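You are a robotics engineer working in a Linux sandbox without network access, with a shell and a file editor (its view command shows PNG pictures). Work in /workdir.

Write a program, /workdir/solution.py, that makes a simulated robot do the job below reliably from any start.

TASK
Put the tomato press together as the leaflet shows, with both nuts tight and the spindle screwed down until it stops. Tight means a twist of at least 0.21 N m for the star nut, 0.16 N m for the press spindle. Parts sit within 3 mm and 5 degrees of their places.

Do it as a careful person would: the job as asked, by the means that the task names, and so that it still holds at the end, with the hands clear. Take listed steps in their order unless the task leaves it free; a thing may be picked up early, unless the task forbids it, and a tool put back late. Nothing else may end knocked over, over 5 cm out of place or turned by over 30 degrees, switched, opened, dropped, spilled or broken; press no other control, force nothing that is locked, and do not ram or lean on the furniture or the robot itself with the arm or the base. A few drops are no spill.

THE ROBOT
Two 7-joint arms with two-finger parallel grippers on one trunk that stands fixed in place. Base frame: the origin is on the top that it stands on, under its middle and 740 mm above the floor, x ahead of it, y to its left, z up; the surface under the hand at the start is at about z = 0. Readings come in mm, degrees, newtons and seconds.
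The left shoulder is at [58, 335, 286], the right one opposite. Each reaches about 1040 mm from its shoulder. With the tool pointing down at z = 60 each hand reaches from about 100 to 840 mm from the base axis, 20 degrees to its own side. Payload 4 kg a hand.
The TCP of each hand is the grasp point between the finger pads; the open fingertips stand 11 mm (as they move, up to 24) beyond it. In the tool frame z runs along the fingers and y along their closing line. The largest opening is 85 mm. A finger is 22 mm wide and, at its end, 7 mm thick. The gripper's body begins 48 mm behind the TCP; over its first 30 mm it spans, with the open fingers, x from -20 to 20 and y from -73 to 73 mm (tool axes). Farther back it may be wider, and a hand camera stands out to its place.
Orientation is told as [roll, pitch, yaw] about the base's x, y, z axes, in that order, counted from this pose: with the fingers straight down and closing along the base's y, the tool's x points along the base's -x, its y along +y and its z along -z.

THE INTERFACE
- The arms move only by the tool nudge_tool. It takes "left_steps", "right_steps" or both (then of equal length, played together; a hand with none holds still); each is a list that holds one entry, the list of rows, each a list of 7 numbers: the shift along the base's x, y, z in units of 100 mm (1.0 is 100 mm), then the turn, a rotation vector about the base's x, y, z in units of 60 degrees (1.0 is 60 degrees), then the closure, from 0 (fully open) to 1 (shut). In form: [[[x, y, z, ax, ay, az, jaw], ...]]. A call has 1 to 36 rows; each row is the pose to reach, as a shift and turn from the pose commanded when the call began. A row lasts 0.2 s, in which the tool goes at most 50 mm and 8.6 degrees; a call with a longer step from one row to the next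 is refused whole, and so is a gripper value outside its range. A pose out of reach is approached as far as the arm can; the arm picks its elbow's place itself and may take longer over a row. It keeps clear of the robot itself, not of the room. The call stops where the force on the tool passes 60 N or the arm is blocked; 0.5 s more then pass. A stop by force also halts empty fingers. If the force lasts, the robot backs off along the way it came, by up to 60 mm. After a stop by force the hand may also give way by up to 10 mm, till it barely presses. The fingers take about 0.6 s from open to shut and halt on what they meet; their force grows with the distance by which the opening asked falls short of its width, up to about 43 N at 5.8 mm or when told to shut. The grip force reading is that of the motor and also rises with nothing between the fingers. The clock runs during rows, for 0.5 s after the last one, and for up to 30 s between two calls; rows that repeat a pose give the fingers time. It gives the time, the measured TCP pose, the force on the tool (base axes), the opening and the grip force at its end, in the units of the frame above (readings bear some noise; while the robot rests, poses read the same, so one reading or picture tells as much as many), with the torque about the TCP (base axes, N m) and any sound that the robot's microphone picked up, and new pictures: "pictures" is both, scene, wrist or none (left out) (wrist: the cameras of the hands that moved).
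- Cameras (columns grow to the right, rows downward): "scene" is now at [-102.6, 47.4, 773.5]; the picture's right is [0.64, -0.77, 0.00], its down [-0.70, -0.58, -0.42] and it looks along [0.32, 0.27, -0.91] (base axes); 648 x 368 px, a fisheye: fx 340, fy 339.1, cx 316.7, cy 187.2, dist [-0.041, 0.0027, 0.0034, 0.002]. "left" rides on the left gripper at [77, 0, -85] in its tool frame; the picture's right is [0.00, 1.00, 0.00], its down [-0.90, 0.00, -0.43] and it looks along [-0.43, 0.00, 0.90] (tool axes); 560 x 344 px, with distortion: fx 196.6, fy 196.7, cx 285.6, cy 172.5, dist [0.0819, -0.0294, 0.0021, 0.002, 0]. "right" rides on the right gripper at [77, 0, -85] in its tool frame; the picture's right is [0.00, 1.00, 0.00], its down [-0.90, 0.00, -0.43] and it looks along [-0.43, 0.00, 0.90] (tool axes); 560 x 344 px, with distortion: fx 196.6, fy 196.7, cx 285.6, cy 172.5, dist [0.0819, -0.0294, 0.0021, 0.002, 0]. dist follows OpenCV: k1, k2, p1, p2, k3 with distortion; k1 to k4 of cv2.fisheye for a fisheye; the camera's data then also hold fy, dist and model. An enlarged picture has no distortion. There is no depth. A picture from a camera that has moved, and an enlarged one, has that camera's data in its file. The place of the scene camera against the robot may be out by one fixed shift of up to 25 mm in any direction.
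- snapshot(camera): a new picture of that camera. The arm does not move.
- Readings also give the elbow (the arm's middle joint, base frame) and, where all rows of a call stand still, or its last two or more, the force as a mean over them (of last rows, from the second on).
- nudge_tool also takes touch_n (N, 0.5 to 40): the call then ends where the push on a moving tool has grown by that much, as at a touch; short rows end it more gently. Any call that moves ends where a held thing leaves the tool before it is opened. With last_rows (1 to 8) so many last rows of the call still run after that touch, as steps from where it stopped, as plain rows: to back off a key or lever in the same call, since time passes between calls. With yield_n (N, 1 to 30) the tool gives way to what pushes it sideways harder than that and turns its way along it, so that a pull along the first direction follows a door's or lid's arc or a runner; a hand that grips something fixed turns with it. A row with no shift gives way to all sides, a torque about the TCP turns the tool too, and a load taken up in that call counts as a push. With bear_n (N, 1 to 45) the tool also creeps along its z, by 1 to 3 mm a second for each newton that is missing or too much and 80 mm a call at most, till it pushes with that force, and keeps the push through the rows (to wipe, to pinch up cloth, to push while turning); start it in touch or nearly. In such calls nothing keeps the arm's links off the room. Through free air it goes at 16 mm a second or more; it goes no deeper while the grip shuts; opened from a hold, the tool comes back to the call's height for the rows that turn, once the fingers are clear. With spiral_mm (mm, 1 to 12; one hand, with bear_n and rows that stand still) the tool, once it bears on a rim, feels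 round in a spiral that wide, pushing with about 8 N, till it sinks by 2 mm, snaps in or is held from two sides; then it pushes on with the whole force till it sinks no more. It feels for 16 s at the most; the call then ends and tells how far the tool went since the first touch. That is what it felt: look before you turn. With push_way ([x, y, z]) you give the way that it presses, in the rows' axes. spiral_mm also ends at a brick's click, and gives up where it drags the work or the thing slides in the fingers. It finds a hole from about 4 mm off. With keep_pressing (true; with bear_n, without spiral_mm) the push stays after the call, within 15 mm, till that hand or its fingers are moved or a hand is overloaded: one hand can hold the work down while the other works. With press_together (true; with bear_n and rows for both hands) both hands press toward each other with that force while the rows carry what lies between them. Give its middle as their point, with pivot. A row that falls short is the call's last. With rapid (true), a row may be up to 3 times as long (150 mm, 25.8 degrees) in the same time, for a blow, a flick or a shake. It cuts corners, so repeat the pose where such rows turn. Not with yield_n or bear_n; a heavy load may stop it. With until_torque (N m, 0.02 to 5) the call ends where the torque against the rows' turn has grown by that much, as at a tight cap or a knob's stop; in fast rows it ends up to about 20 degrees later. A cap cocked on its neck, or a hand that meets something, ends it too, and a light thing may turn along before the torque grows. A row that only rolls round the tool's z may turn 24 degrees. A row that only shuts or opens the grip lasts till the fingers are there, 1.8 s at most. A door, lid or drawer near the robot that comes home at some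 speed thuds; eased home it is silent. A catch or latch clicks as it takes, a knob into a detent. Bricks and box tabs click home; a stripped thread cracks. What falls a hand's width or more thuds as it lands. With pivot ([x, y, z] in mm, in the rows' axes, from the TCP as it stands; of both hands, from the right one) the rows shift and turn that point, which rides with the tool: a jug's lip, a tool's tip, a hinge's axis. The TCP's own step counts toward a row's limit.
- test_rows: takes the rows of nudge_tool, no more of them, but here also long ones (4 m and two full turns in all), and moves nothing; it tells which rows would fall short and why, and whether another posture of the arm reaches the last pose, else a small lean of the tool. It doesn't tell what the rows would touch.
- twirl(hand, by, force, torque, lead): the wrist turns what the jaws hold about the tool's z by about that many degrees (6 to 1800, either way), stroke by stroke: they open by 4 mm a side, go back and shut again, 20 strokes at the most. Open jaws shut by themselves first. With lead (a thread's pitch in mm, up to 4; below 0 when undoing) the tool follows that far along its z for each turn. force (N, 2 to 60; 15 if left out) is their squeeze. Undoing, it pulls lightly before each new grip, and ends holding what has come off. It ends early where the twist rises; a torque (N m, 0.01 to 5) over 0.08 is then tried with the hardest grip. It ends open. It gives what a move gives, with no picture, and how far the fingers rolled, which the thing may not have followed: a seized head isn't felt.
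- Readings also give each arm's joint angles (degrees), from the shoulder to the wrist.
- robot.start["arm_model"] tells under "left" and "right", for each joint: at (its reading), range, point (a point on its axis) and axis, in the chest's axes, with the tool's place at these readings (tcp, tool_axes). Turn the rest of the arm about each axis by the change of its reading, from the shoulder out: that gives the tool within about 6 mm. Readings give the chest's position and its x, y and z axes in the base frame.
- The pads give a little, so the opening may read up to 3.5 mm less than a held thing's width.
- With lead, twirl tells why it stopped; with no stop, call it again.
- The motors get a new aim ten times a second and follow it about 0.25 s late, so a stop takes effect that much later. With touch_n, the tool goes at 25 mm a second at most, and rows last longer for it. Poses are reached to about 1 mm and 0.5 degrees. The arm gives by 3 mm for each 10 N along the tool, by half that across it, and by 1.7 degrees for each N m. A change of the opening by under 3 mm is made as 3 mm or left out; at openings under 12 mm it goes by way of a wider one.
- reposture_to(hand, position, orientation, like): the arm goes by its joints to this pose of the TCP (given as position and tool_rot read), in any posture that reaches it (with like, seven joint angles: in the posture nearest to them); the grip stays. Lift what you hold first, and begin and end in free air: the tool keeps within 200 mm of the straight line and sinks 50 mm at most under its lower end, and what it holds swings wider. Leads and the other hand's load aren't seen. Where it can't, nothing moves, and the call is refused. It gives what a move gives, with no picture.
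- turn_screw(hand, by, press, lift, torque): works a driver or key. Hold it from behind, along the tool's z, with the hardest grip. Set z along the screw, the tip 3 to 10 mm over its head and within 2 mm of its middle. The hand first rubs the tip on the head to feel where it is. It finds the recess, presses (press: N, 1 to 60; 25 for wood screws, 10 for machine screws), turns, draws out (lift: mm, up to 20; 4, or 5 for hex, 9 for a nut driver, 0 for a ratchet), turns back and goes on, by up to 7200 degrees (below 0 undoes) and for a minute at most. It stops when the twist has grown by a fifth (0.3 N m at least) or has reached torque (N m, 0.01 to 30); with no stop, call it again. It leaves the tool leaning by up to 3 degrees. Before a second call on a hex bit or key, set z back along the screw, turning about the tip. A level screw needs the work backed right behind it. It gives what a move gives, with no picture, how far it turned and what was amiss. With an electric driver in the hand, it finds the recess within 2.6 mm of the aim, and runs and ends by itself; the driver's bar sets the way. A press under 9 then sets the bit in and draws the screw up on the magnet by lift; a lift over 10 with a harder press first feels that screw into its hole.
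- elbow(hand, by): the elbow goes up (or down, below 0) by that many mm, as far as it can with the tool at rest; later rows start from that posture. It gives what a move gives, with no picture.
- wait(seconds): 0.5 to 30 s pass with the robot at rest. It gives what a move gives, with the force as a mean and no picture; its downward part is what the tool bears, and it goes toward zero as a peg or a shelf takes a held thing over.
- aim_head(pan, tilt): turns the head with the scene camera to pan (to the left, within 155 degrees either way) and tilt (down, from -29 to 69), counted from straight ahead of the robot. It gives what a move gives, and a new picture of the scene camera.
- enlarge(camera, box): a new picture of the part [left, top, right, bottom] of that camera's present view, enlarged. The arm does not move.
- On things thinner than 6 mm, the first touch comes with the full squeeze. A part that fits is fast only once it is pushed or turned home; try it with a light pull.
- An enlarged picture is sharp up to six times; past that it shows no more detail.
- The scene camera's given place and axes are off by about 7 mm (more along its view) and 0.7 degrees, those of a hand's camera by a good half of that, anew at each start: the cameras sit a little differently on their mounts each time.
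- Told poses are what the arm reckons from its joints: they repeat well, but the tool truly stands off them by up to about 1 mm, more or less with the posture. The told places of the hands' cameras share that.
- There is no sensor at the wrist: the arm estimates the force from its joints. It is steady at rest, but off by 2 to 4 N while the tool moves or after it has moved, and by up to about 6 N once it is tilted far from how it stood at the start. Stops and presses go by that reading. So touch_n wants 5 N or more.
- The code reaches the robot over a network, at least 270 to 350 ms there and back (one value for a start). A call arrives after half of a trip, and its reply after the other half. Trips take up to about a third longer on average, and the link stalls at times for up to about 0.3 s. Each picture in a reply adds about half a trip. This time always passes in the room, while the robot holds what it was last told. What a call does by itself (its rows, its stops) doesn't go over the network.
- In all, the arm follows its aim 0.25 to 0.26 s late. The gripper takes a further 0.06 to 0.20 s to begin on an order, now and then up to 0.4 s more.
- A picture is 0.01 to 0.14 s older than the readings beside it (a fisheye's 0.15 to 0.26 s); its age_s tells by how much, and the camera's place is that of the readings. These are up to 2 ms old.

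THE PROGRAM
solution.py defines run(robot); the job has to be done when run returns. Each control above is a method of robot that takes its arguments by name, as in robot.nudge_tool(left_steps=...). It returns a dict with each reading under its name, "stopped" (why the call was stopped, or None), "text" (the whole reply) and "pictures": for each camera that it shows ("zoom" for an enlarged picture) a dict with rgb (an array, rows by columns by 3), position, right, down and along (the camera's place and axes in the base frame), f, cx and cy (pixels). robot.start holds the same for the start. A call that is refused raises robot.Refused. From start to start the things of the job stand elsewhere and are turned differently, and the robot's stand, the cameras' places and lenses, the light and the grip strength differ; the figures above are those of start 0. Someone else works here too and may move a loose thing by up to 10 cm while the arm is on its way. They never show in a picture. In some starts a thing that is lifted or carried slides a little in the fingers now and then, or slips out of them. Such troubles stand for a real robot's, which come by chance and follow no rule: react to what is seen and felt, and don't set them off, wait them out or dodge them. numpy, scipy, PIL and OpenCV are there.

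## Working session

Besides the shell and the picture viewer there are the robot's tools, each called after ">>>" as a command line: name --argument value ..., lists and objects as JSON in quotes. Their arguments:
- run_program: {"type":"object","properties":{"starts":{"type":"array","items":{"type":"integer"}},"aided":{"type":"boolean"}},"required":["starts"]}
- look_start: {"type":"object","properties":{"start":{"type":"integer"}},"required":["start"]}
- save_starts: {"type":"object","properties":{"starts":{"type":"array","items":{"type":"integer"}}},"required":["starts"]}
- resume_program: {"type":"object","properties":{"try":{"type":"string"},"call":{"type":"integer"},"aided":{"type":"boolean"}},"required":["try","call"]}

Start 0 reads:
t: 0.0
left_position: [470.1, 618.9, 288.6]
left_tool_rot: [0.0, 0.0, 0.0]
left_wrist_force: [0.0, 0.0, 0.0]
left_wrist_torque: [0.0, 0.0, 0.0]
left_finger_gap: 85.2
left_gripper_force: 0.1
left_joint angles: [-18.3, 28.6, 28.7, 74.7, -13.5, 80.0, -133.6]
left_elbow: [252.2, 400.0, 653.7]
right_position: [376.4, 8.8, 268.5]
right_tool_rot: [0.0, 0.0, -0.1]
right_wrist_force: [0.0, 0.0, 0.0]
right_wrist_torque: [0.0, 0.0, 0.0]
right_finger_gap: 85.2
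right_gripper_force: 0.0
right_joint angles: [45.0, 23.0, -2.7, 84.6, 1.1, 72.3, 132.1]
right_elbow: [180.1, -218.1, 672.9]
chest position: [-0.1, 0.1, 285.8]
chest axes: [[1.0, -0.0004, 0.0], [0.0004, 1.0, 0.0], [0.0, 0.0, 1.0]]
head pan, tilt: [39.5, 65.2]
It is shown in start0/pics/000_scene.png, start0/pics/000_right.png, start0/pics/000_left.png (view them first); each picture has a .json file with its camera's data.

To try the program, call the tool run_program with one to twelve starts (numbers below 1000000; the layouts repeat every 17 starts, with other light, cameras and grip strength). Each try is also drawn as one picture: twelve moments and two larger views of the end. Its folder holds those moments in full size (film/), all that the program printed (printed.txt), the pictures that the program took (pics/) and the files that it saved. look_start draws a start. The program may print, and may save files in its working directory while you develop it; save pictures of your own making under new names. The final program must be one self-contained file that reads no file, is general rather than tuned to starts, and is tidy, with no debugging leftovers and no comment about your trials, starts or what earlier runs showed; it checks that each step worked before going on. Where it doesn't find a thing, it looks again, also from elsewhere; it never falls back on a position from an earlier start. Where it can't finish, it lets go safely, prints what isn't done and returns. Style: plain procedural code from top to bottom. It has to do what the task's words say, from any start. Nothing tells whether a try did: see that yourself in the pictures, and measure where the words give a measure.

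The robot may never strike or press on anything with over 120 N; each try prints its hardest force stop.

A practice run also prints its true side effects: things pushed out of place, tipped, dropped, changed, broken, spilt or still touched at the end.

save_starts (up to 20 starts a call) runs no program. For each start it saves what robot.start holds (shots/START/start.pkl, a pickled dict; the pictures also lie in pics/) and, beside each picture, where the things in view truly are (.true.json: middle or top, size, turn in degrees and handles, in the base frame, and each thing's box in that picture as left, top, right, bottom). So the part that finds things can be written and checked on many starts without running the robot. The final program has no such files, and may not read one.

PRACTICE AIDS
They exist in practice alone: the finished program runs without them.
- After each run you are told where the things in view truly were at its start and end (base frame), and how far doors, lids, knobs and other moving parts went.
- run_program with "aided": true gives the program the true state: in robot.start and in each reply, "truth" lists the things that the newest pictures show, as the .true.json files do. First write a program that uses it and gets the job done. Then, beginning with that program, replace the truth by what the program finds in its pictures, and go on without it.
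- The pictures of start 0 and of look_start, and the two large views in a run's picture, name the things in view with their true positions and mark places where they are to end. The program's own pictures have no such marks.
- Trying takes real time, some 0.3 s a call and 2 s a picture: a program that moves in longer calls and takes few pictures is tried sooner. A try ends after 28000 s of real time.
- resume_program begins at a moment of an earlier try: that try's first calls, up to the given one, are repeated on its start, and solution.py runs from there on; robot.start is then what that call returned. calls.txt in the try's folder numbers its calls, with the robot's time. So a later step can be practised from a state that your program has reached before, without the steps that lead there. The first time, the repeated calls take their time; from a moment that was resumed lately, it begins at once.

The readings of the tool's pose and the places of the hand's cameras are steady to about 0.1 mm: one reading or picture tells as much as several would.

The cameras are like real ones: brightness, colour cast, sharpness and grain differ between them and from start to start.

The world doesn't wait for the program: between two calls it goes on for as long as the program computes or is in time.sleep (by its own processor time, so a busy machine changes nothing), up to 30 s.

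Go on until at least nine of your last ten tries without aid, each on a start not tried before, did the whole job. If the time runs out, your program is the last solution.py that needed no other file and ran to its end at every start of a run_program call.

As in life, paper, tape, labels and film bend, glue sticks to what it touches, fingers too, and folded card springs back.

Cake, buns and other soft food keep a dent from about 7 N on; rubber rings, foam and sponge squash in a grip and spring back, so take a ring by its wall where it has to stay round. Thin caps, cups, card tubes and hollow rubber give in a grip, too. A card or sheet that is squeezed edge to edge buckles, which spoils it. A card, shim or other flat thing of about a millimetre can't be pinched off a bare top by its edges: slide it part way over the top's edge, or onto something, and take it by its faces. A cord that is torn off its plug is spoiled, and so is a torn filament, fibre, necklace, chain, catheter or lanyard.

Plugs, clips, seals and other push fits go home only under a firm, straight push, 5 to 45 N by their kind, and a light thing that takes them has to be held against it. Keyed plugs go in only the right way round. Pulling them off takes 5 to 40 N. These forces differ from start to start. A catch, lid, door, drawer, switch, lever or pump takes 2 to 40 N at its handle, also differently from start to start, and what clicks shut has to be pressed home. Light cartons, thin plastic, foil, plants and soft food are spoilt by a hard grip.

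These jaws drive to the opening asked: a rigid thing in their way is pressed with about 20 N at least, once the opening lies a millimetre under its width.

```bash
cd /workdir; ls -laR . | head -50; cat start0/pics/*.json; nproc; free -g; python3 -V; pip list 2>/dev/null
```

```text
.:
total 16
drwxr-xr-x  4 agent agent 4096 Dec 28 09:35 .
drwxr-xr-x 22 root  root  4096 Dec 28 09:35 ..
drwxr-xr-x  2 agent agent 4096 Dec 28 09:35 pics
drwxr-xr-x  3 agent agent 4096 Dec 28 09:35 start0

./pics:
total 8
drwxr-xr-x 2 agent agent 4096 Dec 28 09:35 .
drwxr-xr-x 4 agent agent 4096 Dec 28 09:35 ..

./start0:
total 12
drwxr-xr-x 3 agent agent 4096 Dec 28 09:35 .
drwxr-xr-x 4 agent agent 4096 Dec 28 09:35 ..
drwxr-xr-x 2 agent agent 4096 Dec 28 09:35 pics

./start0/pics:
total 908
drwxr-xr-x 2 agent agent   4096 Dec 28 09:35 .
drwxr-xr-x 3 agent agent   4096 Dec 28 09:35 ..
-rw-r--r-- 1 agent agent    267 Jan  1  1970 000_left.json
-rw-r--r-- 1 agent agent 287171 Jan  1  1970 000_left.png
-rw-r--r-- 1 agent agent    265 Jan  1  1970 000_right.json
-rw-r--r-- 1 agent agent 238609 Jan  1  1970 000_right.png
-rw-r--r-- 1 agent agent    269 Jan  1  1970 000_scene.json
-rw-r--r-- 1 agent agent 374828 Jan  1  1970 000_scene.png
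{"position": [392.2, 618.1, 373.8], "right": [-0.0001, 1.0, -0.0006], "down": [0.9029, 0.0003, 0.43], "along": [0.43, -0.0005, -0.9029], "f": 196.6, "cx": 285.6, "cy": 172.5, "fy": 196.7, "dist": [0.0819, -0.0294, 0.0021, 0.002, 0], "model": "radial", "age_s": 0.023}{"position": [299.0, 9.2, 352.8], "right": [0.0005, 1.0, 0.0002], "down": [0.9028, -0.0006, 0.4299], "along": [0.4299, -0.0, -0.9028], "f": 196.6, "cx": 285.6, "cy": 172.5, "fy": 196.7, "dist": [0.0819, -0.0294, 0.0021, 0.002, 0], "model": "radial", "age_s": 0.044}{"position": [-102.6, 47.4, 773.5], "right": [0.6363, -0.7714, 0.0], "down": [-0.7003, -0.5776, -0.4195], "along": [0.3236, 0.2669, -0.9078], "f": 340.0, "cx": 316.7, "cy": 187.2, "fy": 339.1, "dist": [-0.041, 0.0027, 0.0034, 0.002], "model": "fisheye", "age_s": 0.212}2
               total        used        free      shared  buff/cache   available
Mem:               3           0           3           0           0           3
Swap:              0           0           0
Python 3.13.15
```

View /workdir/start0/pics/000_scene.png

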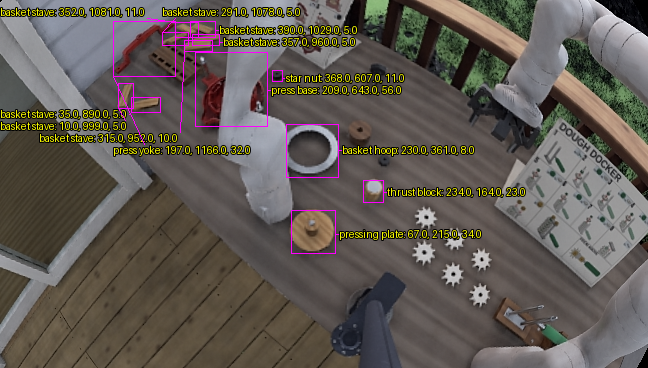

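View /workdir/start0/pics/000_right.png

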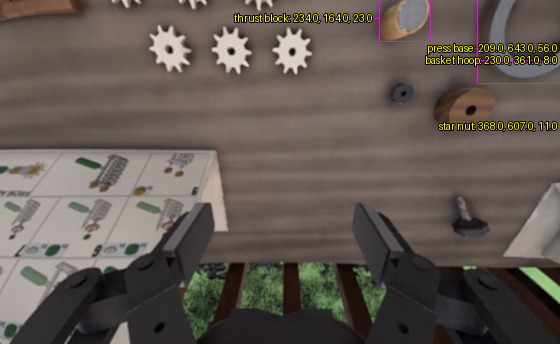

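View /workdir/start0/pics/000_left.png

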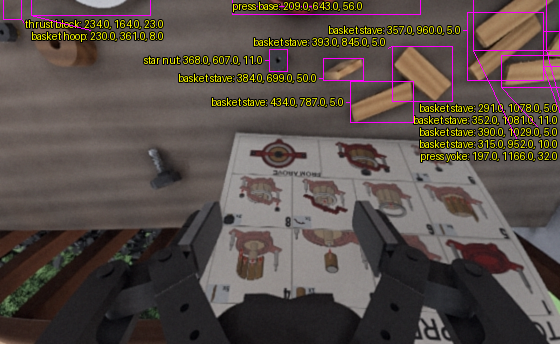

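>>> save_starts --starts '[0,1,2,3,4,5,6,7,8,9,10,11,12,13,14,15,16]'

```text
shots/0: start.pkl, pics/000_scene.true.json, pics/000_right.true.json, pics/000_left.true.json
shots/1: start.pkl, pics/000_scene.true.json, pics/000_right.true.json, pics/000_left.true.json
shots/2: start.pkl, pics/000_scene.true.json, pics/000_right.true.json, pics/000_left.true.json
shots/3: start.pkl, pics/000_scene.true.json, pics/000_right.true.json, pics/000_left.true.json
shots/4: start.pkl, pics/000_scene.true.json, pics/000_right.true.json, pics/000_left.true.json
shots/5: start.pkl, pics/000_scene.true.json, pics/000_right.true.json, pics/000_left.true.json
shots/6: start.pkl, pics/000_scene.true.json, pics/000_right.true.json, pics/000_left.true.json
shots/7: start.pkl, pics/000_scene.true.json, pics/000_right.true.json, pics/000_left.true.json
shots/8: start.pkl, pics/000_scene.true.json, pics/000_right.true.json, pics/000_left.true.json
shots/9: start.pkl, pics/000_scene.true.json, pics/000_right.true.json, pics/000_left.true.json
shots/10: start.pkl, pics/000_scene.true.json, pics/000_right.true.json, pics/000_left.true.json
shots/11: start.pkl, pics/000_scene.true.json, pics/000_right.true.json, pics/000_left.true.json
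shots/12: start.pkl, pics/000_scene.true.json, pics/000_right.true.json, pics/000_left.true.json
shots/13: start.pkl, pics/000_scene.true.json, pics/000_right.true.json, pics/000_left.true.json
shots/14: start.pkl, pics/000_scene.true.json, pics/000_right.true.json, pics/000_left.true.json
shots/15: start.pkl, pics/000_scene.true.json, pics/000_right.true.json, pics/000_left.true.json
shots/16: start.pkl, pics/000_scene.true.json, pics/000_right.true.json, pics/000_left.true.json
```

>>> look_start --start 1

```text
t: 0.0
left_position: [421.3, 468.8, 341.0]
left_tool_rot: [0.1, -0.1, 0.0]
left_wrist_force: [0.0, 0.0, 0.0]
left_wrist_torque: [0.0, 0.0, 0.0]
left_finger_gap: 85.2
left_gripper_force: 0.0
left_joint angles: [26.0, 15.0, 61.8, 90.1, -13.3, 82.7, -143.4]
left_elbow: [167.3, 288.1, 690.8]
right_position: [375.6, 22.5, 337.6]
right_tool_rot: [0.0, -0.1, 0.0]
right_wrist_force: [0.0, 0.0, 0.0]
right_wrist_torque: [0.0, 0.0, 0.0]
right_finger_gap: 85.2
right_gripper_force: 0.1
right_joint angles: [49.5, 22.3, 2.3, 72.8, -0.8, 84.9, 132.7]
right_elbow: [168.1, -212.0, 675.1]
chest position: [-0.0, -0.0, 286.0]
chest axes: [[1.0, 0.0, 0.0], [0.0, 1.0, 0.0], [0.0, 0.0, 1.0]]
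head pan, tilt: [44.3, 68.4]
pictures: runs/002_start1/pics/000_scene.png, runs/002_start1/pics/000_right.png, runs/002_start1/pics/000_left.png
```

View /workdir/runs/002_start1/pics/000_scene.png

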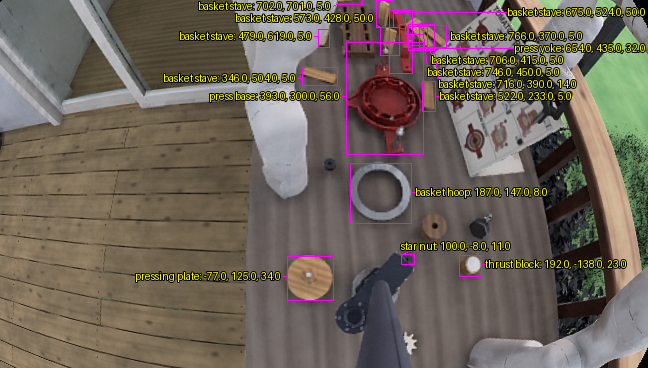

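```bash
cd /workdir; cat > lst.py <<'E'
import json,pickle,sys
for s in range(17):
    T={}
    for c in ['scene','left','right']:
        for t in json.load(open(f'shots/{s}/pics/000_{c}.true.json'))['things']:
            T[(t['name'],tuple(t['centre']))]=t
    d=pickle.load(open(f'shots/{s}/start.pkl','rb'))
    print('START',s,d['left_position'],d['right_position'],d['head pan, tilt'],d['chest position'])
    for k,t in sorted(T.items()):
        print('   ',t['name'],t['centre'],t['size'] if 'stave' not in t['name'] else '',t['yaw'],t['tilt'],t['foot_top_z'],{a:b for a,b in t.items() if a not in('name','centre','size','yaw','tilt','foot_top_z','box')} or '')
E
python3 lst.py
```

```text
START 0 [470.1, 618.9, 288.6] [376.4, 8.8, 268.5] [39.5, 65.2] [-0.1, 0.1, 285.8]
    basket hoop [230.0, 361.0, 8.0] [148.0, 148.0, 16.0] -96.0 0 [0.0, 17.0] 
    basket stave [10.0, 999.0, 5.0]  133.0 90 [0.0, 10.0] 
    basket stave [35.0, 890.0, 5.0]  -133.0 90 [0.0, 10.0] 
    basket stave [291.0, 1078.0, 5.0]  65.0 90 [0.0, 10.0] 
    basket stave [315.0, 952.0, 10.0]  -141.0 90 [0.0, 20.0] 
    basket stave [352.0, 1081.0, 11.0]  0.0 90 [0.0, 21.0] 
    basket stave [357.0, 960.0, 5.0]  -132.0 90 [0.0, 10.0] 
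    basket stave [384.0, 699.0, 50.0]  117.0 0 [0.0, 100.0] 
    basket stave [390.0, 1029.0, 5.0]  7.0 90 [0.0, 10.0] 
    basket stave [393.0, 845.0, 5.0]  146.0 90 [0.0, 10.0] 
    basket stave [434.0, 787.0, 5.0]  21.0 90 [0.0, 10.0] 
    press base [209.0, 643.0, 56.0] [302.0, 204.0, 112.0] -95.0 0 [0.0, 112.0] 
    press yoke [197.0, 1166.0, 32.0] [300.0, 30.0, 64.0] 6.0 0 [0.0, 64.0] 
    pressing plate [67.0, 215.0, 34.0] [101.0, 101.0, 68.0] 88.0 0 [0.0, 68.0] 
    star nut [368.0, 607.0, 11.0] [30.0, 30.0, 22.0] 131.0 0 [0.0, 22.0] 
    thrust block [234.0, 164.0, 23.0] [40.0, 40.0, 45.0] 86.0 0 [0.0, 45.0] 
START 1 [421.3, 468.8, 341.0] [375.6, 22.5, 337.6] [44.3, 68.4] [-0.0, -0.0, 286.0]
    basket hoop [187.0, 147.0, 8.0] [148.0, 148.0, 16.0] -137.0 0 [0.0, 17.0] 
    basket stave [346.0, 504.0, 5.0]  23.0 90 [0.0, 10.0] 
    basket stave [479.0, 619.0, 5.0]  123.0 90 [0.0, 10.0] 
    basket stave [522.0, 233.0, 5.0]  127.0 90 [0.0, 10.0] 
    basket stave [573.0, 428.0, 50.0]  -70.0 0 [0.0, 100.0] 
    basket stave [675.0, 524.0, 50.0]  -98.0 0 [0.0, 100.0] 
    basket stave [702.0, 701.0, 5.0]  -124.0 90 [0.0, 10.0] 
    basket stave [706.0, 415.0, 5.0]  -94.0 90 [0.0, 10.0] 
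    basket stave [716.0, 390.0, 14.0]  168.0 80 [-1.0, 28.0] 
    basket stave [746.0, 450.0, 5.0]  89.0 90 [0.0, 10.0] 
    basket stave [766.0, 370.0, 5.0]  -11.0 90 [0.0, 10.0] 
    press base [393.0, 300.0, 56.0] [302.0, 204.0, 112.0] -135.0 0 [0.0, 112.0] 
    press yoke [654.0, 435.0, 32.0] [300.0, 30.0, 64.0] -135.0 0 [0.0, 64.0] 
    pressing plate [-77.0, 125.0, 34.0] [101.0, 101.0, 68.0] -62.0 0 [0.0, 68.0] 
    star nut [100.0, -8.0, 11.0] [30.0, 30.0, 22.0] 48.0 0 [0.0, 22.0] 
    thrust block [192.0, -138.0, 23.0] [40.0, 40.0, 45.0] 167.0 0 [0.0, 45.0] 
START 2 [434.0, 572.3, 295.5] [371.3, 62.4, 257.8] [18.8, 68.8] [0.1, -0.0, 285.9]
    basket hoop [100.0, 167.0, 8.0] [148.0, 148.0, 16.0] -144.0 0 [0.0, 17.0] 
    basket stave [304.0, 619.0, 5.0]  -92.0 90 [0.0, 10.0] 
    basket stave [340.0, 707.0, 50.0]  -98.0 0 [0.0, 100.0] 
    basket stave [370.0, 559.0, 5.0]  -69.0 90 [0.0, 10.0] 
    basket stave [437.0, 770.0, 5.0]  86.0 90 [0.0, 10.0] 
    basket stave [501.0, 447.0, 21.0]  -123.0 70 [-1.0, 44.0] 
    basket stave [598.0, 362.0, 5.0]  56.0 90 [0.0, 10.0] 
    basket stave [614.0, 721.0, 5.0]  -178.0 90 [0.0, 10.0] 
    basket stave [685.0, 605.0, 5.0]  -168.0 90 [0.0, 10.0] 
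    basket stave [720.0, 313.0, 5.0]  -140.0 90 [0.0, 10.0] 
    basket stave [774.0, 434.0, 5.0]  126.0 90 [0.0, 10.0] 
    press base [322.0, 300.0, 56.0] [302.0, 204.0, 112.0] -135.0 0 [0.0, 112.0] 
    press yoke [583.0, 435.0, 32.0] [300.0, 30.0, 64.0] -135.0 0 [0.0, 64.0] 
    pressing plate [-133.0, 194.0, 34.0] [101.0, 101.0, 68.0] 53.0 0 [0.0, 68.0] 
    star nut [480.0, 193.0, 11.0] [30.0, 30.0, 22.0] -38.0 0 [0.0, 22.0] 
    thrust block [48.0, -111.0, 23.0] [40.0, 40.0, 45.0] -86.0 0 [0.0, 45.0] 
START 3 [442.8, 579.3, 330.3] [374.5, 37.3, 302.3] [37.2, 68.8] [0.1, 0.0, 285.7]
    basket hoop [186.0, 73.0, 8.0] [148.0, 148.0, 16.0] -134.0 0 [0.0, 17.0] 
    basket stave [352.0, 494.0, 5.0]  165.0 90 [0.0, 10.0] 
    basket stave [414.0, 568.0, 50.0]  70.0 0 [0.0, 100.0] 
    basket stave [417.0, 697.0, 5.0]  -44.0 90 [0.0, 10.0] 
    basket stave [513.0, 387.0, 31.0]  149.0 90 [26.0, 36.0] 
    basket stave [566.0, 610.0, 5.0]  111.0 90 [0.0, 10.0] 
    basket stave [580.0, 199.0, 5.0]  -57.0 90 [0.0, 10.0] 
    basket stave [604.0, 400.0, 5.0]  -66.0 90 [0.0, 10.0] 
    basket stave [709.0, 642.0, 5.0]  32.0 90 [0.0, 10.0] 
    basket stave [726.0, 264.0, 5.0]  -152.0 90 [0.0, 10.0] 
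    basket stave [800.0, 574.0, 5.0]  150.0 90 [0.0, 10.0] 
    press base [393.0, 229.0, 56.0] [302.0, 204.0, 112.0] -135.0 0 [0.0, 112.0] 
    press yoke [654.0, 364.0, 32.0] [300.0, 30.0, 64.0] -135.0 0 [0.0, 64.0] 
    pressing plate [65.0, -150.0, 34.0] [101.0, 101.0, 68.0] -37.0 0 [0.0, 68.0] 
    star nut [477.0, 104.0, 11.0] [30.0, 30.0, 22.0] -161.0 0 [0.0, 22.0] 
    thrust block [390.0, 30.0, 23.0] [40.0, 40.0, 45.0] 33.0 0 [0.0, 45.0] 
START 4 [422.0, 623.4, 308.9] [373.1, 51.6, 260.7] [40.4, 61.0] [-0.1, -0.1, 285.8]
    basket hoop [-96.0, 142.0, 8.0] [148.0, 148.0, 16.0] -48.0 0 [0.0, 17.0] 
    basket stave [50.0, 437.0, 5.0]  84.0 90 [0.0, 10.0] 
    basket stave [225.0, 513.0, 50.0]  77.0 0 [0.0, 100.0] 
    basket stave [234.0, 395.0, 5.0]  -112.0 90 [0.0, 10.0] 
    basket stave [318.0, 481.0, 5.0]  123.0 90 [0.0, 10.0] 
    basket stave [342.0, 566.0, 5.0]  161.0 90 [0.0, 10.0] 
    basket stave [419.0, 399.0, 30.0]  -141.0 71 [8.0, 52.0] 
    basket stave [430.0, 328.0, 5.0]  137.0 90 [0.0, 10.0] 
    basket stave [532.0, 645.0, 5.0]  108.0 90 [0.0, 10.0] 
    basket stave [571.0, 487.0, 5.0]  128.0 90 [0.0, 10.0] 
    basket stave [604.0, 236.0, 5.0]  -166.0 90 [0.0, 10.0] 
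    press base [252.0, 229.0, 56.0] [302.0, 204.0, 112.0] -135.0 0 [0.0, 112.0] 
    press yoke [544.0, 331.0, 32.0] [300.0, 30.0, 64.0] -148.0 0 [0.0, 64.0] 
    pressing plate [-125.0, -80.0, 34.0] [101.0, 101.0, 68.0] 106.0 0 [0.0, 68.0] 
    star nut [421.0, 136.0, 11.0] [30.0, 30.0, 22.0] -122.0 0 [0.0, 22.0] 
    thrust block [49.0, -231.0, 23.0] [40.0, 40.0, 45.0] -66.0 0 [0.0, 45.0] 
START 5 [67.6, 679.9, 312.7] [376.6, 2.2, 330.2] [35.6, 68.8] [0.1, -0.0, 285.8]
    basket hoop [240.0, 280.0, 8.0] [148.0, 148.0, 16.0] -90.0 0 [0.0, 17.0] 
    basket stave [40.0, 806.0, 5.0]  5.0 90 [0.0, 10.0] 
    basket stave [76.0, 978.0, 5.0]  -150.0 90 [0.0, 10.0] 
    basket stave [81.0, 638.0, 5.0]  91.0 90 [0.0, 10.0] 
    basket stave [84.0, 496.0, 5.0]  -124.0 90 [0.0, 10.0] 
    basket stave [300.0, 782.0, 5.0]  -152.0 90 [0.0, 10.0] 
    basket stave [349.0, 1041.0, 5.0]  174.0 90 [0.0, 10.0] 
    basket stave [421.0, 609.0, 5.0]  152.0 90 [0.0, 10.0] 
    basket stave [423.0, 504.0, 5.0]  6.0 90 [0.0, 10.0] 
    basket stave [431.0, 761.0, 5.0]  90.0 90 [0.0, 10.0] 
    basket stave [517.0, 853.0, 5.0]  43.0 90 [0.0, 10.0] 
    press base [266.0, 540.0, 56.0] [302.0, 204.0, 112.0] -90.0 0 [0.0, 112.0] 
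    press yoke [355.0, 820.0, 32.0] [300.0, 30.0, 64.0] -90.0 0 [0.0, 64.0] 
    pressing plate [169.0, 80.0, 34.0] [101.0, 101.0, 68.0] -170.0 0 [0.0, 68.0] 
    star nut [360.0, 76.0, 11.0] [30.0, 30.0, 22.0] 136.0 0 [0.0, 22.0] 
    thrust block [519.0, 206.0, 23.0] [40.0, 40.0, 45.0] -10.0 0 [0.0, 45.0] 
START 6 [467.7, 506.3, 290.7] [376.4, 3.3, 287.8] [41.5, 65.3] [0.1, -0.0, 285.9]
    basket hoop [286.0, 283.0, 8.0] [148.0, 148.0, 16.0] -98.0 0 [0.0, 17.0] 
    basket stave [-4.0, 862.0, 5.0]  -70.0 90 [0.0, 10.0] 
    basket stave [32.0, 511.0, 5.0]  149.0 90 [0.0, 10.0] 
    basket stave [36.0, 658.0, 5.0]  48.0 90 [0.0, 10.0] 
    basket stave [103.0, 884.0, 10.0]  20.0 90 [0.0, 20.0] 
    basket stave [120.0, 782.0, 5.0]  -149.0 90 [0.0, 10.0] 
    basket stave [129.0, 945.0, 5.0]  1.0 90 [0.0, 10.0] 
    basket stave [242.0, 642.0, 5.0]  79.0 90 [0.0, 10.0] 
    basket stave [266.0, 942.0, 5.0]  76.0 90 [0.0, 10.0] 
    basket stave [427.0, 675.0, 5.0]  173.0 90 [0.0, 10.0] 
    basket stave [491.0, 832.0, 5.0]  162.0 90 [0.0, 10.0] 
    press base [274.0, 492.0, 56.0] [302.0, 204.0, 112.0] 178.0 0 [0.0, 112.0] 
    press yoke [355.0, 770.0, 32.0] [300.0, 30.0, 64.0] -90.0 0 [0.0, 64.0] 
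    pressing plate [149.0, 13.0, 34.0] [101.0, 101.0, 68.0] 141.0 0 [0.0, 68.0] 
    star nut [130.0, 271.0, 11.0] [30.0, 30.0, 22.0] 109.0 0 [0.0, 22.0] 
    thrust block [40.0, 201.0, 23.0] [40.0, 40.0, 45.0] 168.0 0 [0.0, 45.0] 
START 7 [439.1, 610.8, 297.0] [375.5, 4.2, 314.7] [4.8, 65.3] [0.0, -0.0, 285.7]
    basket hoop [117.0, 189.0, 8.0] [148.0, 148.0, 16.0] -131.0 0 [0.0, 17.0] 
    basket stave [370.0, 568.0, 5.0]  46.0 90 [0.0, 10.0] 
    basket stave [373.0, 137.0, 5.0]  -121.0 90 [0.0, 10.0] 
    basket stave [495.0, 676.0, 5.0]  -32.0 90 [0.0, 10.0] 
    basket stave [588.0, 281.0, 5.0]  -3.0 90 [0.0, 10.0] 
    basket stave [625.0, 788.0, 5.0]  -150.0 90 [0.0, 10.0] 
    basket stave [659.0, 536.0, 13.0]  -56.0 81 [-1.0, 27.0] 
    basket stave [687.0, 402.0, 5.0]  -5.0 90 [0.0, 10.0] 
    basket stave [711.0, 559.0, 5.0]  104.0 90 [0.0, 10.0] 
    basket stave [817.0, 536.0, 50.0]  -129.0 0 [0.0, 100.0] 
    basket stave [836.0, 580.0, 5.0]  -160.0 90 [0.0, 10.0] 
    press base [393.0, 300.0, 56.0] [302.0, 204.0, 112.0] -135.0 0 [0.0, 112.0] 
    press yoke [654.0, 435.0, 32.0] [300.0, 30.0, 64.0] -135.0 0 [0.0, 64.0] 
    pressing plate [-65.0, 144.0, 34.0] [101.0, 101.0, 68.0] -135.0 0 [0.0, 68.0] 
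    star nut [326.0, 63.0, 11.0] [30.0, 30.0, 22.0] -116.0 0 [0.0, 22.0] 
    thrust block [104.0, -187.0, 23.0] [40.0, 40.0, 45.0] 16.0 0 [0.0, 45.0] 
START 8 [62.4, 676.5, 353.8] [372.2, 54.7, 285.6] [25.2, 43.1] [-0.1, 0.0, 285.7]
    basket hoop [214.0, 205.0, 8.0] [148.0, 148.0, 16.0] -86.0 0 [0.0, 17.0] 
    basket stave [87.0, 593.0, 5.0]  36.0 90 [0.0, 10.0] 
    basket stave [101.0, 465.0, 5.0]  -135.0 90 [0.0, 10.0] 
    basket stave [129.0, 736.0, 5.0]  169.0 90 [0.0, 10.0] 
    basket stave [132.0, 917.0, 5.0]  5.0 90 [0.0, 10.0] 
    basket stave [156.0, 1006.0, 5.0]  124.0 90 [0.0, 10.0] 
    basket stave [310.0, 771.0, 5.0]  170.0 90 [0.0, 10.0] 
    basket stave [317.0, 740.0, 15.0]  23.0 90 [10.0, 20.0] 
    basket stave [405.0, 605.0, 5.0]  175.0 90 [0.0, 10.0] 
    basket stave [413.0, 511.0, 50.0]  168.0 0 [0.0, 100.0] 
    basket stave [457.0, 649.0, 50.0]  104.0 0 [0.0, 100.0] 
    press base [266.0, 490.0, 56.0] [302.0, 204.0, 112.0] -90.0 0 [0.0, 112.0] 
    press yoke [410.0, 833.0, 32.0] [300.0, 30.0, 64.0] 87.0 0 [0.0, 64.0] 
    pressing plate [242.0, 10.0, 34.0] [101.0, 101.0, 68.0] -155.0 0 [0.0, 68.0] 
    star nut [384.0, 274.0, 11.0] [30.0, 30.0, 22.0] 177.0 0 [0.0, 22.0] 
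    thrust block [523.0, 144.0, 23.0] [40.0, 40.0, 45.0] 40.0 0 [0.0, 45.0] 
START 9 [380.9, 477.8, 337.7] [375.1, 22.6, 349.8] [38.3, 56.1] [0.0, -0.1, 285.9]
    basket hoop [198.0, 336.0, 8.0] [148.0, 148.0, 16.0] -94.0 0 [0.0, 17.0] 
    basket stave [30.0, 1000.0, 5.0]  -134.0 90 [0.0, 10.0] 
    basket stave [46.0, 789.0, 5.0]  -178.0 90 [0.0, 10.0] 
    basket stave [99.0, 629.0, 5.0]  61.0 90 [0.0, 10.0] 
    basket stave [107.0, 921.0, 11.0]  -114.0 90 [0.0, 22.0] 
    basket stave [111.0, 873.0, 5.0]  86.0 90 [0.0, 10.0] 
    basket stave [131.0, 969.0, 5.0]  -157.0 90 [0.0, 10.0] 
    basket stave [198.0, 1130.0, 5.0]  21.0 90 [0.0, 10.0] 
    basket stave [286.0, 830.0, 50.0]  -87.0 0 [0.0, 100.0] 
    basket stave [315.0, 831.0, 5.0]  -12.0 90 [0.0, 10.0] 
    basket stave [420.0, 672.0, 5.0]  -101.0 90 [0.0, 10.0] 
    press base [266.0, 590.0, 56.0] [302.0, 204.0, 112.0] -90.0 0 [0.0, 112.0] 
    press yoke [476.0, 969.0, 32.0] [300.0, 30.0, 64.0] -62.0 0 [0.0, 64.0] 
    pressing plate [164.0, 151.0, 34.0] [101.0, 101.0, 68.0] -47.0 0 [0.0, 68.0] 
    star nut [412.0, 508.0, 11.0] [30.0, 30.0, 22.0] -51.0 0 [0.0, 22.0] 
    thrust block [406.0, 390.0, 23.0] [40.0, 40.0, 45.0] 50.0 0 [0.0, 45.0] 
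START 10 [373.8, 503.4, 319.6] [376.2, 17.9, 326.5] [47.2, 62.4] [-0.2, -0.2, 285.7]
    basket hoop [240.0, 330.0, 8.0] [148.0, 148.0, 16.0] -90.0 0 [0.0, 17.0] 
    basket stave [-1.0, 845.0, 5.0]  7.0 90 [0.0, 10.0] 
    basket stave [61.0, 711.0, 5.0]  37.0 90 [0.0, 10.0] 
    basket stave [63.0, 925.0, 50.0]  -25.0 0 [0.0, 100.0] 
    basket stave [64.0, 763.0, 50.0]  166.0 0 [0.0, 100.0] 
    basket stave [95.0, 989.0, 5.0]  150.0 90 [0.0, 10.0] 
    basket stave [95.0, 1054.0, 5.0]  123.0 90 [0.0, 10.0] 
    basket stave [113.0, 797.0, 50.0]  -170.0 0 [0.0, 100.0] 
    basket stave [208.0, 1068.0, 50.0]  -84.0 0 [0.0, 100.0] 
    basket stave [279.0, 1082.0, 5.0]  48.0 90 [0.0, 10.0] 
    basket stave [287.0, 793.0, 50.0]  122.0 0 [0.0, 100.0] 
    press base [193.0, 593.0, 56.0] [302.0, 204.0, 112.0] -78.0 0 [0.0, 112.0] 
    press yoke [402.0, 768.0, 32.0] [300.0, 30.0, 64.0] 84.0 0 [0.0, 64.0] 
    pressing plate [149.0, 155.0, 34.0] [101.0, 101.0, 68.0] 47.0 0 [0.0, 68.0] 
    star nut [455.0, 270.0, 11.0] [30.0, 30.0, 22.0] 159.0 0 [0.0, 22.0] 
    thrust block [387.0, 99.0, 23.0] [40.0, 40.0, 45.0] 117.0 0 [0.0, 45.0] 
START 11 [71.0, 805.7, 298.9] [375.8, 17.8, 279.5] [29.4, 41.9] [-0.1, -0.2, 285.9]
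    basket hoop [200.0, 226.0, 8.0] [148.0, 148.0, 16.0] -84.0 0 [0.0, 17.0] 
    basket stave [0.0, 706.0, 5.0]  -164.0 90 [0.0, 10.0] 
    basket stave [42.0, 905.0, 5.0]  -66.0 90 [0.0, 10.0] 
    basket stave [65.0, 487.0, 5.0]  138.0 90 [0.0, 10.0] 
    basket stave [207.0, 1046.0, 5.0]  -92.0 90 [0.0, 10.0] 
    basket stave [313.0, 892.0, 12.0]  117.0 82 [-1.0, 25.0] 
    basket stave [391.0, 974.0, 5.0]  -72.0 90 [0.0, 10.0] 
    basket stave [410.0, 751.0, 5.0]  54.0 90 [0.0, 10.0] 
    basket stave [421.0, 824.0, 10.0]  -134.0 90 [0.0, 20.0] 
    basket stave [422.0, 561.0, 5.0]  57.0 90 [0.0, 10.0] 
    basket stave [438.0, 880.0, 5.0]  85.0 90 [0.0, 10.0] 
    press base [266.0, 490.0, 56.0] [302.0, 204.0, 112.0] -90.0 0 [0.0, 112.0] 
    press yoke [355.0, 770.0, 32.0] [300.0, 30.0, 64.0] -90.0 0 [0.0, 64.0] 
    pressing plate [218.0, 26.0, 34.0] [101.0, 101.0, 68.0] -20.0 0 [0.0, 68.0] 
    star nut [326.0, 248.0, 11.0] [30.0, 30.0, 22.0] 7.0 0 [0.0, 22.0] 
    thrust block [382.0, 30.0, 23.0] [40.0, 40.0, 45.0] -48.0 0 [0.0, 45.0] 
START 12 [61.9, 676.9, 348.5] [372.3, 56.8, 332.0] [67.3, 57.8] [-0.1, -0.1, 285.6]
    basket hoop [224.0, 330.0, 8.0] [148.0, 148.0, 16.0] -92.0 0 [0.0, 17.0] 
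    basket stave [60.0, 764.0, 5.0]  110.0 90 [0.0, 10.0] 
    basket stave [77.0, 875.0, 5.0]  70.0 90 [0.0, 10.0] 
    basket stave [100.0, 814.0, 5.0]  -94.0 90 [0.0, 10.0] 
    basket stave [102.0, 657.0, 5.0]  -68.0 90 [0.0, 10.0] 
    basket stave [139.0, 998.0, 5.0]  -174.0 90 [0.0, 10.0] 
    basket stave [252.0, 1087.0, 5.0]  -80.0 90 [0.0, 10.0] 
    basket stave [307.0, 827.0, 5.0]  -1.0 90 [0.0, 10.0] 
    basket stave [361.0, 1004.0, 17.0]  -90.0 90 [12.0, 22.0] 
    basket stave [396.0, 845.0, 5.0]  18.0 90 [0.0, 10.0] 
    basket stave [576.0, 794.0, 5.0]  -105.0 90 [0.0, 10.0] 
    press base [266.0, 590.0, 56.0] [302.0, 204.0, 112.0] -90.0 0 [0.0, 112.0] 
    press yoke [355.0, 870.0, 32.0] [300.0, 30.0, 64.0] -90.0 0 [0.0, 64.0] 
    pressing plate [202.0, 92.0, 34.0] [101.0, 101.0, 68.0] 91.0 0 [0.0, 68.0] 
    star nut [52.0, 445.0, 11.0] [30.0, 30.0, 22.0] 84.0 0 [0.0, 22.0] 
    thrust block [356.0, 162.0, 23.0] [40.0, 40.0, 45.0] -51.0 0 [0.0, 45.0] 
START 13 [62.5, 676.4, 356.3] [371.3, 58.5, 301.5] [28.0, 54.1] [-0.1, -0.1, 285.5]
    basket hoop [373.0, 498.0, 8.0] [148.0, 148.0, 16.0] 173.0 0 [0.0, 17.0] 
    basket stave [53.0, 858.0, 5.0]  -167.0 90 [0.0, 10.0] 
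    basket stave [98.0, 898.0, 11.0]  94.0 83 [0.0, 22.0] 
    basket stave [113.0, 965.0, 5.0]  96.0 90 [0.0, 10.0] 
    basket stave [142.0, 767.0, 5.0]  -39.0 90 [0.0, 10.0] 
    basket stave [203.0, 1143.0, 5.0]  131.0 90 [0.0, 10.0] 
    basket stave [247.0, 735.0, 5.0]  -95.0 90 [0.0, 10.0] 
    basket stave [303.0, 858.0, 5.0]  7.0 90 [0.0, 10.0] 
    basket stave [353.0, 835.0, 5.0]  156.0 90 [0.0, 10.0] 
    basket stave [371.0, 765.0, 5.0]  -32.0 90 [0.0, 10.0] 
    basket stave [449.0, 816.0, 5.0]  -176.0 90 [0.0, 10.0] 
    press base [100.0, 606.0, 56.0] [302.0, 204.0, 112.0] 175.0 0 [0.0, 112.0] 
    press yoke [439.0, 1012.0, 32.0] [300.0, 30.0, 64.0] -42.0 0 [0.0, 64.0] 
    pressing plate [192.0, 154.0, 34.0] [101.0, 101.0, 68.0] -75.0 0 [0.0, 68.0] 
    star nut [305.0, 290.0, 11.0] [30.0, 30.0, 22.0] -99.0 0 [0.0, 22.0] 
    thrust block [435.0, 92.0, 23.0] [40.0, 40.0, 45.0] -169.0 0 [0.0, 45.0] 
START 14 [62.1, 675.5, 353.8] [374.8, 38.6, 263.0] [75.6, 68.3] [-0.1, -0.1, 285.9]
    basket hoop [240.0, 330.0, 8.0] [148.0, 148.0, 16.0] -90.0 0 [0.0, 17.0] 
    basket stave [73.0, 970.0, 5.0]  10.0 90 [0.0, 10.0] 
    basket stave [106.0, 465.0, 5.0]  -152.0 90 [0.0, 10.0] 
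    basket stave [112.0, 653.0, 5.0]  110.0 90 [0.0, 10.0] 
    basket stave [134.0, 1030.0, 5.0]  -15.0 90 [0.0, 10.0] 
    basket stave [152.0, 853.0, 5.0]  -2.0 90 [0.0, 10.0] 
    basket stave [236.0, 786.0, 31.0]  9.0 90 [26.0, 36.0] 
    basket stave [270.0, 1133.0, 5.0]  42.0 90 [0.0, 10.0] 
    basket stave [399.0, 899.0, 5.0]  -10.0 90 [0.0, 10.0] 
    basket stave [409.0, 744.0, 5.0]  -135.0 90 [0.0, 10.0] 
    basket stave [412.0, 664.0, 5.0]  -103.0 90 [0.0, 10.0] 
    press base [266.0, 590.0, 56.0] [302.0, 204.0, 112.0] -90.0 0 [0.0, 112.0] 
    press yoke [326.0, 909.0, 32.0] [300.0, 30.0, 64.0] -91.0 0 [0.0, 64.0] 
    pressing plate [146.0, 176.0, 34.0] [101.0, 101.0, 68.0] 171.0 0 [0.0, 68.0] 
    star nut [425.0, 444.0, 11.0] [30.0, 30.0, 22.0] -40.0 0 [0.0, 22.0] 
    thrust block [356.0, 158.0, 23.0] [40.0, 40.0, 45.0] -59.0 0 [0.0, 45.0] 
START 15 [421.8, 623.2, 308.7] [376.4, 3.8, 289.5] [47.3, 56.6] [0.0, 0.0, 285.6]
    basket hoop [113.0, 139.0, 8.0] [148.0, 148.0, 16.0] -136.0 0 [0.0, 17.0] 
    basket stave [227.0, 514.0, 5.0]  50.0 90 [0.0, 10.0] 
    basket stave [349.0, 551.0, 5.0]  -95.0 90 [0.0, 10.0] 
    basket stave [403.0, 149.0, 5.0]  -40.0 90 [0.0, 10.0] 
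    basket stave [447.0, 601.0, 5.0]  -53.0 90 [0.0, 10.0] 
    basket stave [458.0, 694.0, 5.0]  -49.0 90 [0.0, 10.0] 
    basket stave [524.0, 289.0, 5.0]  153.0 90 [0.0, 10.0] 
    basket stave [538.0, 425.0, 5.0]  -71.0 90 [0.0, 10.0] 
    basket stave [552.0, 375.0, 5.0]  -83.0 90 [0.0, 10.0] 
    basket stave [582.0, 716.0, 5.0]  -113.0 90 [0.0, 10.0] 
    basket stave [724.0, 640.0, 5.0]  -121.0 90 [0.0, 10.0] 
    press base [322.0, 300.0, 56.0] [302.0, 204.0, 112.0] -135.0 0 [0.0, 112.0] 
    press yoke [722.0, 436.0, 32.0] [300.0, 30.0, 64.0] 115.0 0 [0.0, 64.0] 
    pressing plate [-65.0, 180.0, 34.0] [101.0, 101.0, 68.0] -148.0 0 [0.0, 68.0] 
    star nut [77.0, -45.0, 11.0] [30.0, 30.0, 22.0] -92.0 0 [0.0, 22.0] 
    thrust block [43.0, -104.0, 23.0] [40.0, 40.0, 45.0] -104.0 0 [0.0, 45.0] 
START 16 [407.7, 632.3, 315.5] [374.0, 41.6, 347.6] [7.0, 59.5] [0.1, 0.2, 286.0]
    basket hoop [188.0, 158.0, 8.0] [148.0, 148.0, 16.0] -137.0 0 [0.0, 17.0] 
    basket stave [317.0, 499.0, 5.0]  -92.0 90 [0.0, 10.0] 
    basket stave [421.0, 515.0, 5.0]  36.0 90 [0.0, 10.0] 
    basket stave [473.0, 579.0, 50.0]  59.0 0 [0.0, 100.0] 
    basket stave [518.0, 205.0, 5.0]  -104.0 90 [0.0, 10.0] 
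    basket stave [536.0, 672.0, 5.0]  -41.0 90 [0.0, 10.0] 
    basket stave [566.0, 438.0, 50.0]  113.0 0 [0.0, 100.0] 
    basket stave [607.0, 310.0, 5.0]  -15.0 90 [0.0, 10.0] 
    basket stave [651.0, 347.0, 10.0]  -155.0 90 [0.0, 21.0] 
    basket stave [653.0, 726.0, 5.0]  29.0 90 [0.0, 10.0] 
    basket stave [701.0, 404.0, 5.0]  -103.0 90 [0.0, 10.0] 
    press base [393.0, 300.0, 56.0] [302.0, 204.0, 112.0] -135.0 0 [0.0, 112.0] 
    press yoke [654.0, 435.0, 32.0] [300.0, 30.0, 64.0] -135.0 0 [0.0, 64.0] 
    pressing plate [172.0, -151.0, 34.0] [101.0, 101.0, 68.0] -175.0 0 [0.0, 68.0] 
    star nut [345.0, -71.0, 11.0] [30.0, 30.0, 22.0] 107.0 0 [0.0, 22.0] 
    thrust block [28.0, 242.0, 23.0] [40.0, 40.0, 45.0] -5.0 0 [0.0, 45.0] 
```

```bash
cd /workdir; python3 -c "
import pickle,numpy as np,cv2
ims=[pickle.load(open(f'shots/{s}/start.pkl','rb'))['pictures']['scene']['rgb'] for s in range(17)]
ims.append(ims[0]*0)
for k in range(3):
    cv2.imwrite(f'pics/m{k}.png',np.vstack([np.hstack(ims[6*k+2*i:6*k+2*i+2]) for i in range(3)])[...,::-1])
"
```

```text
(no output)
```

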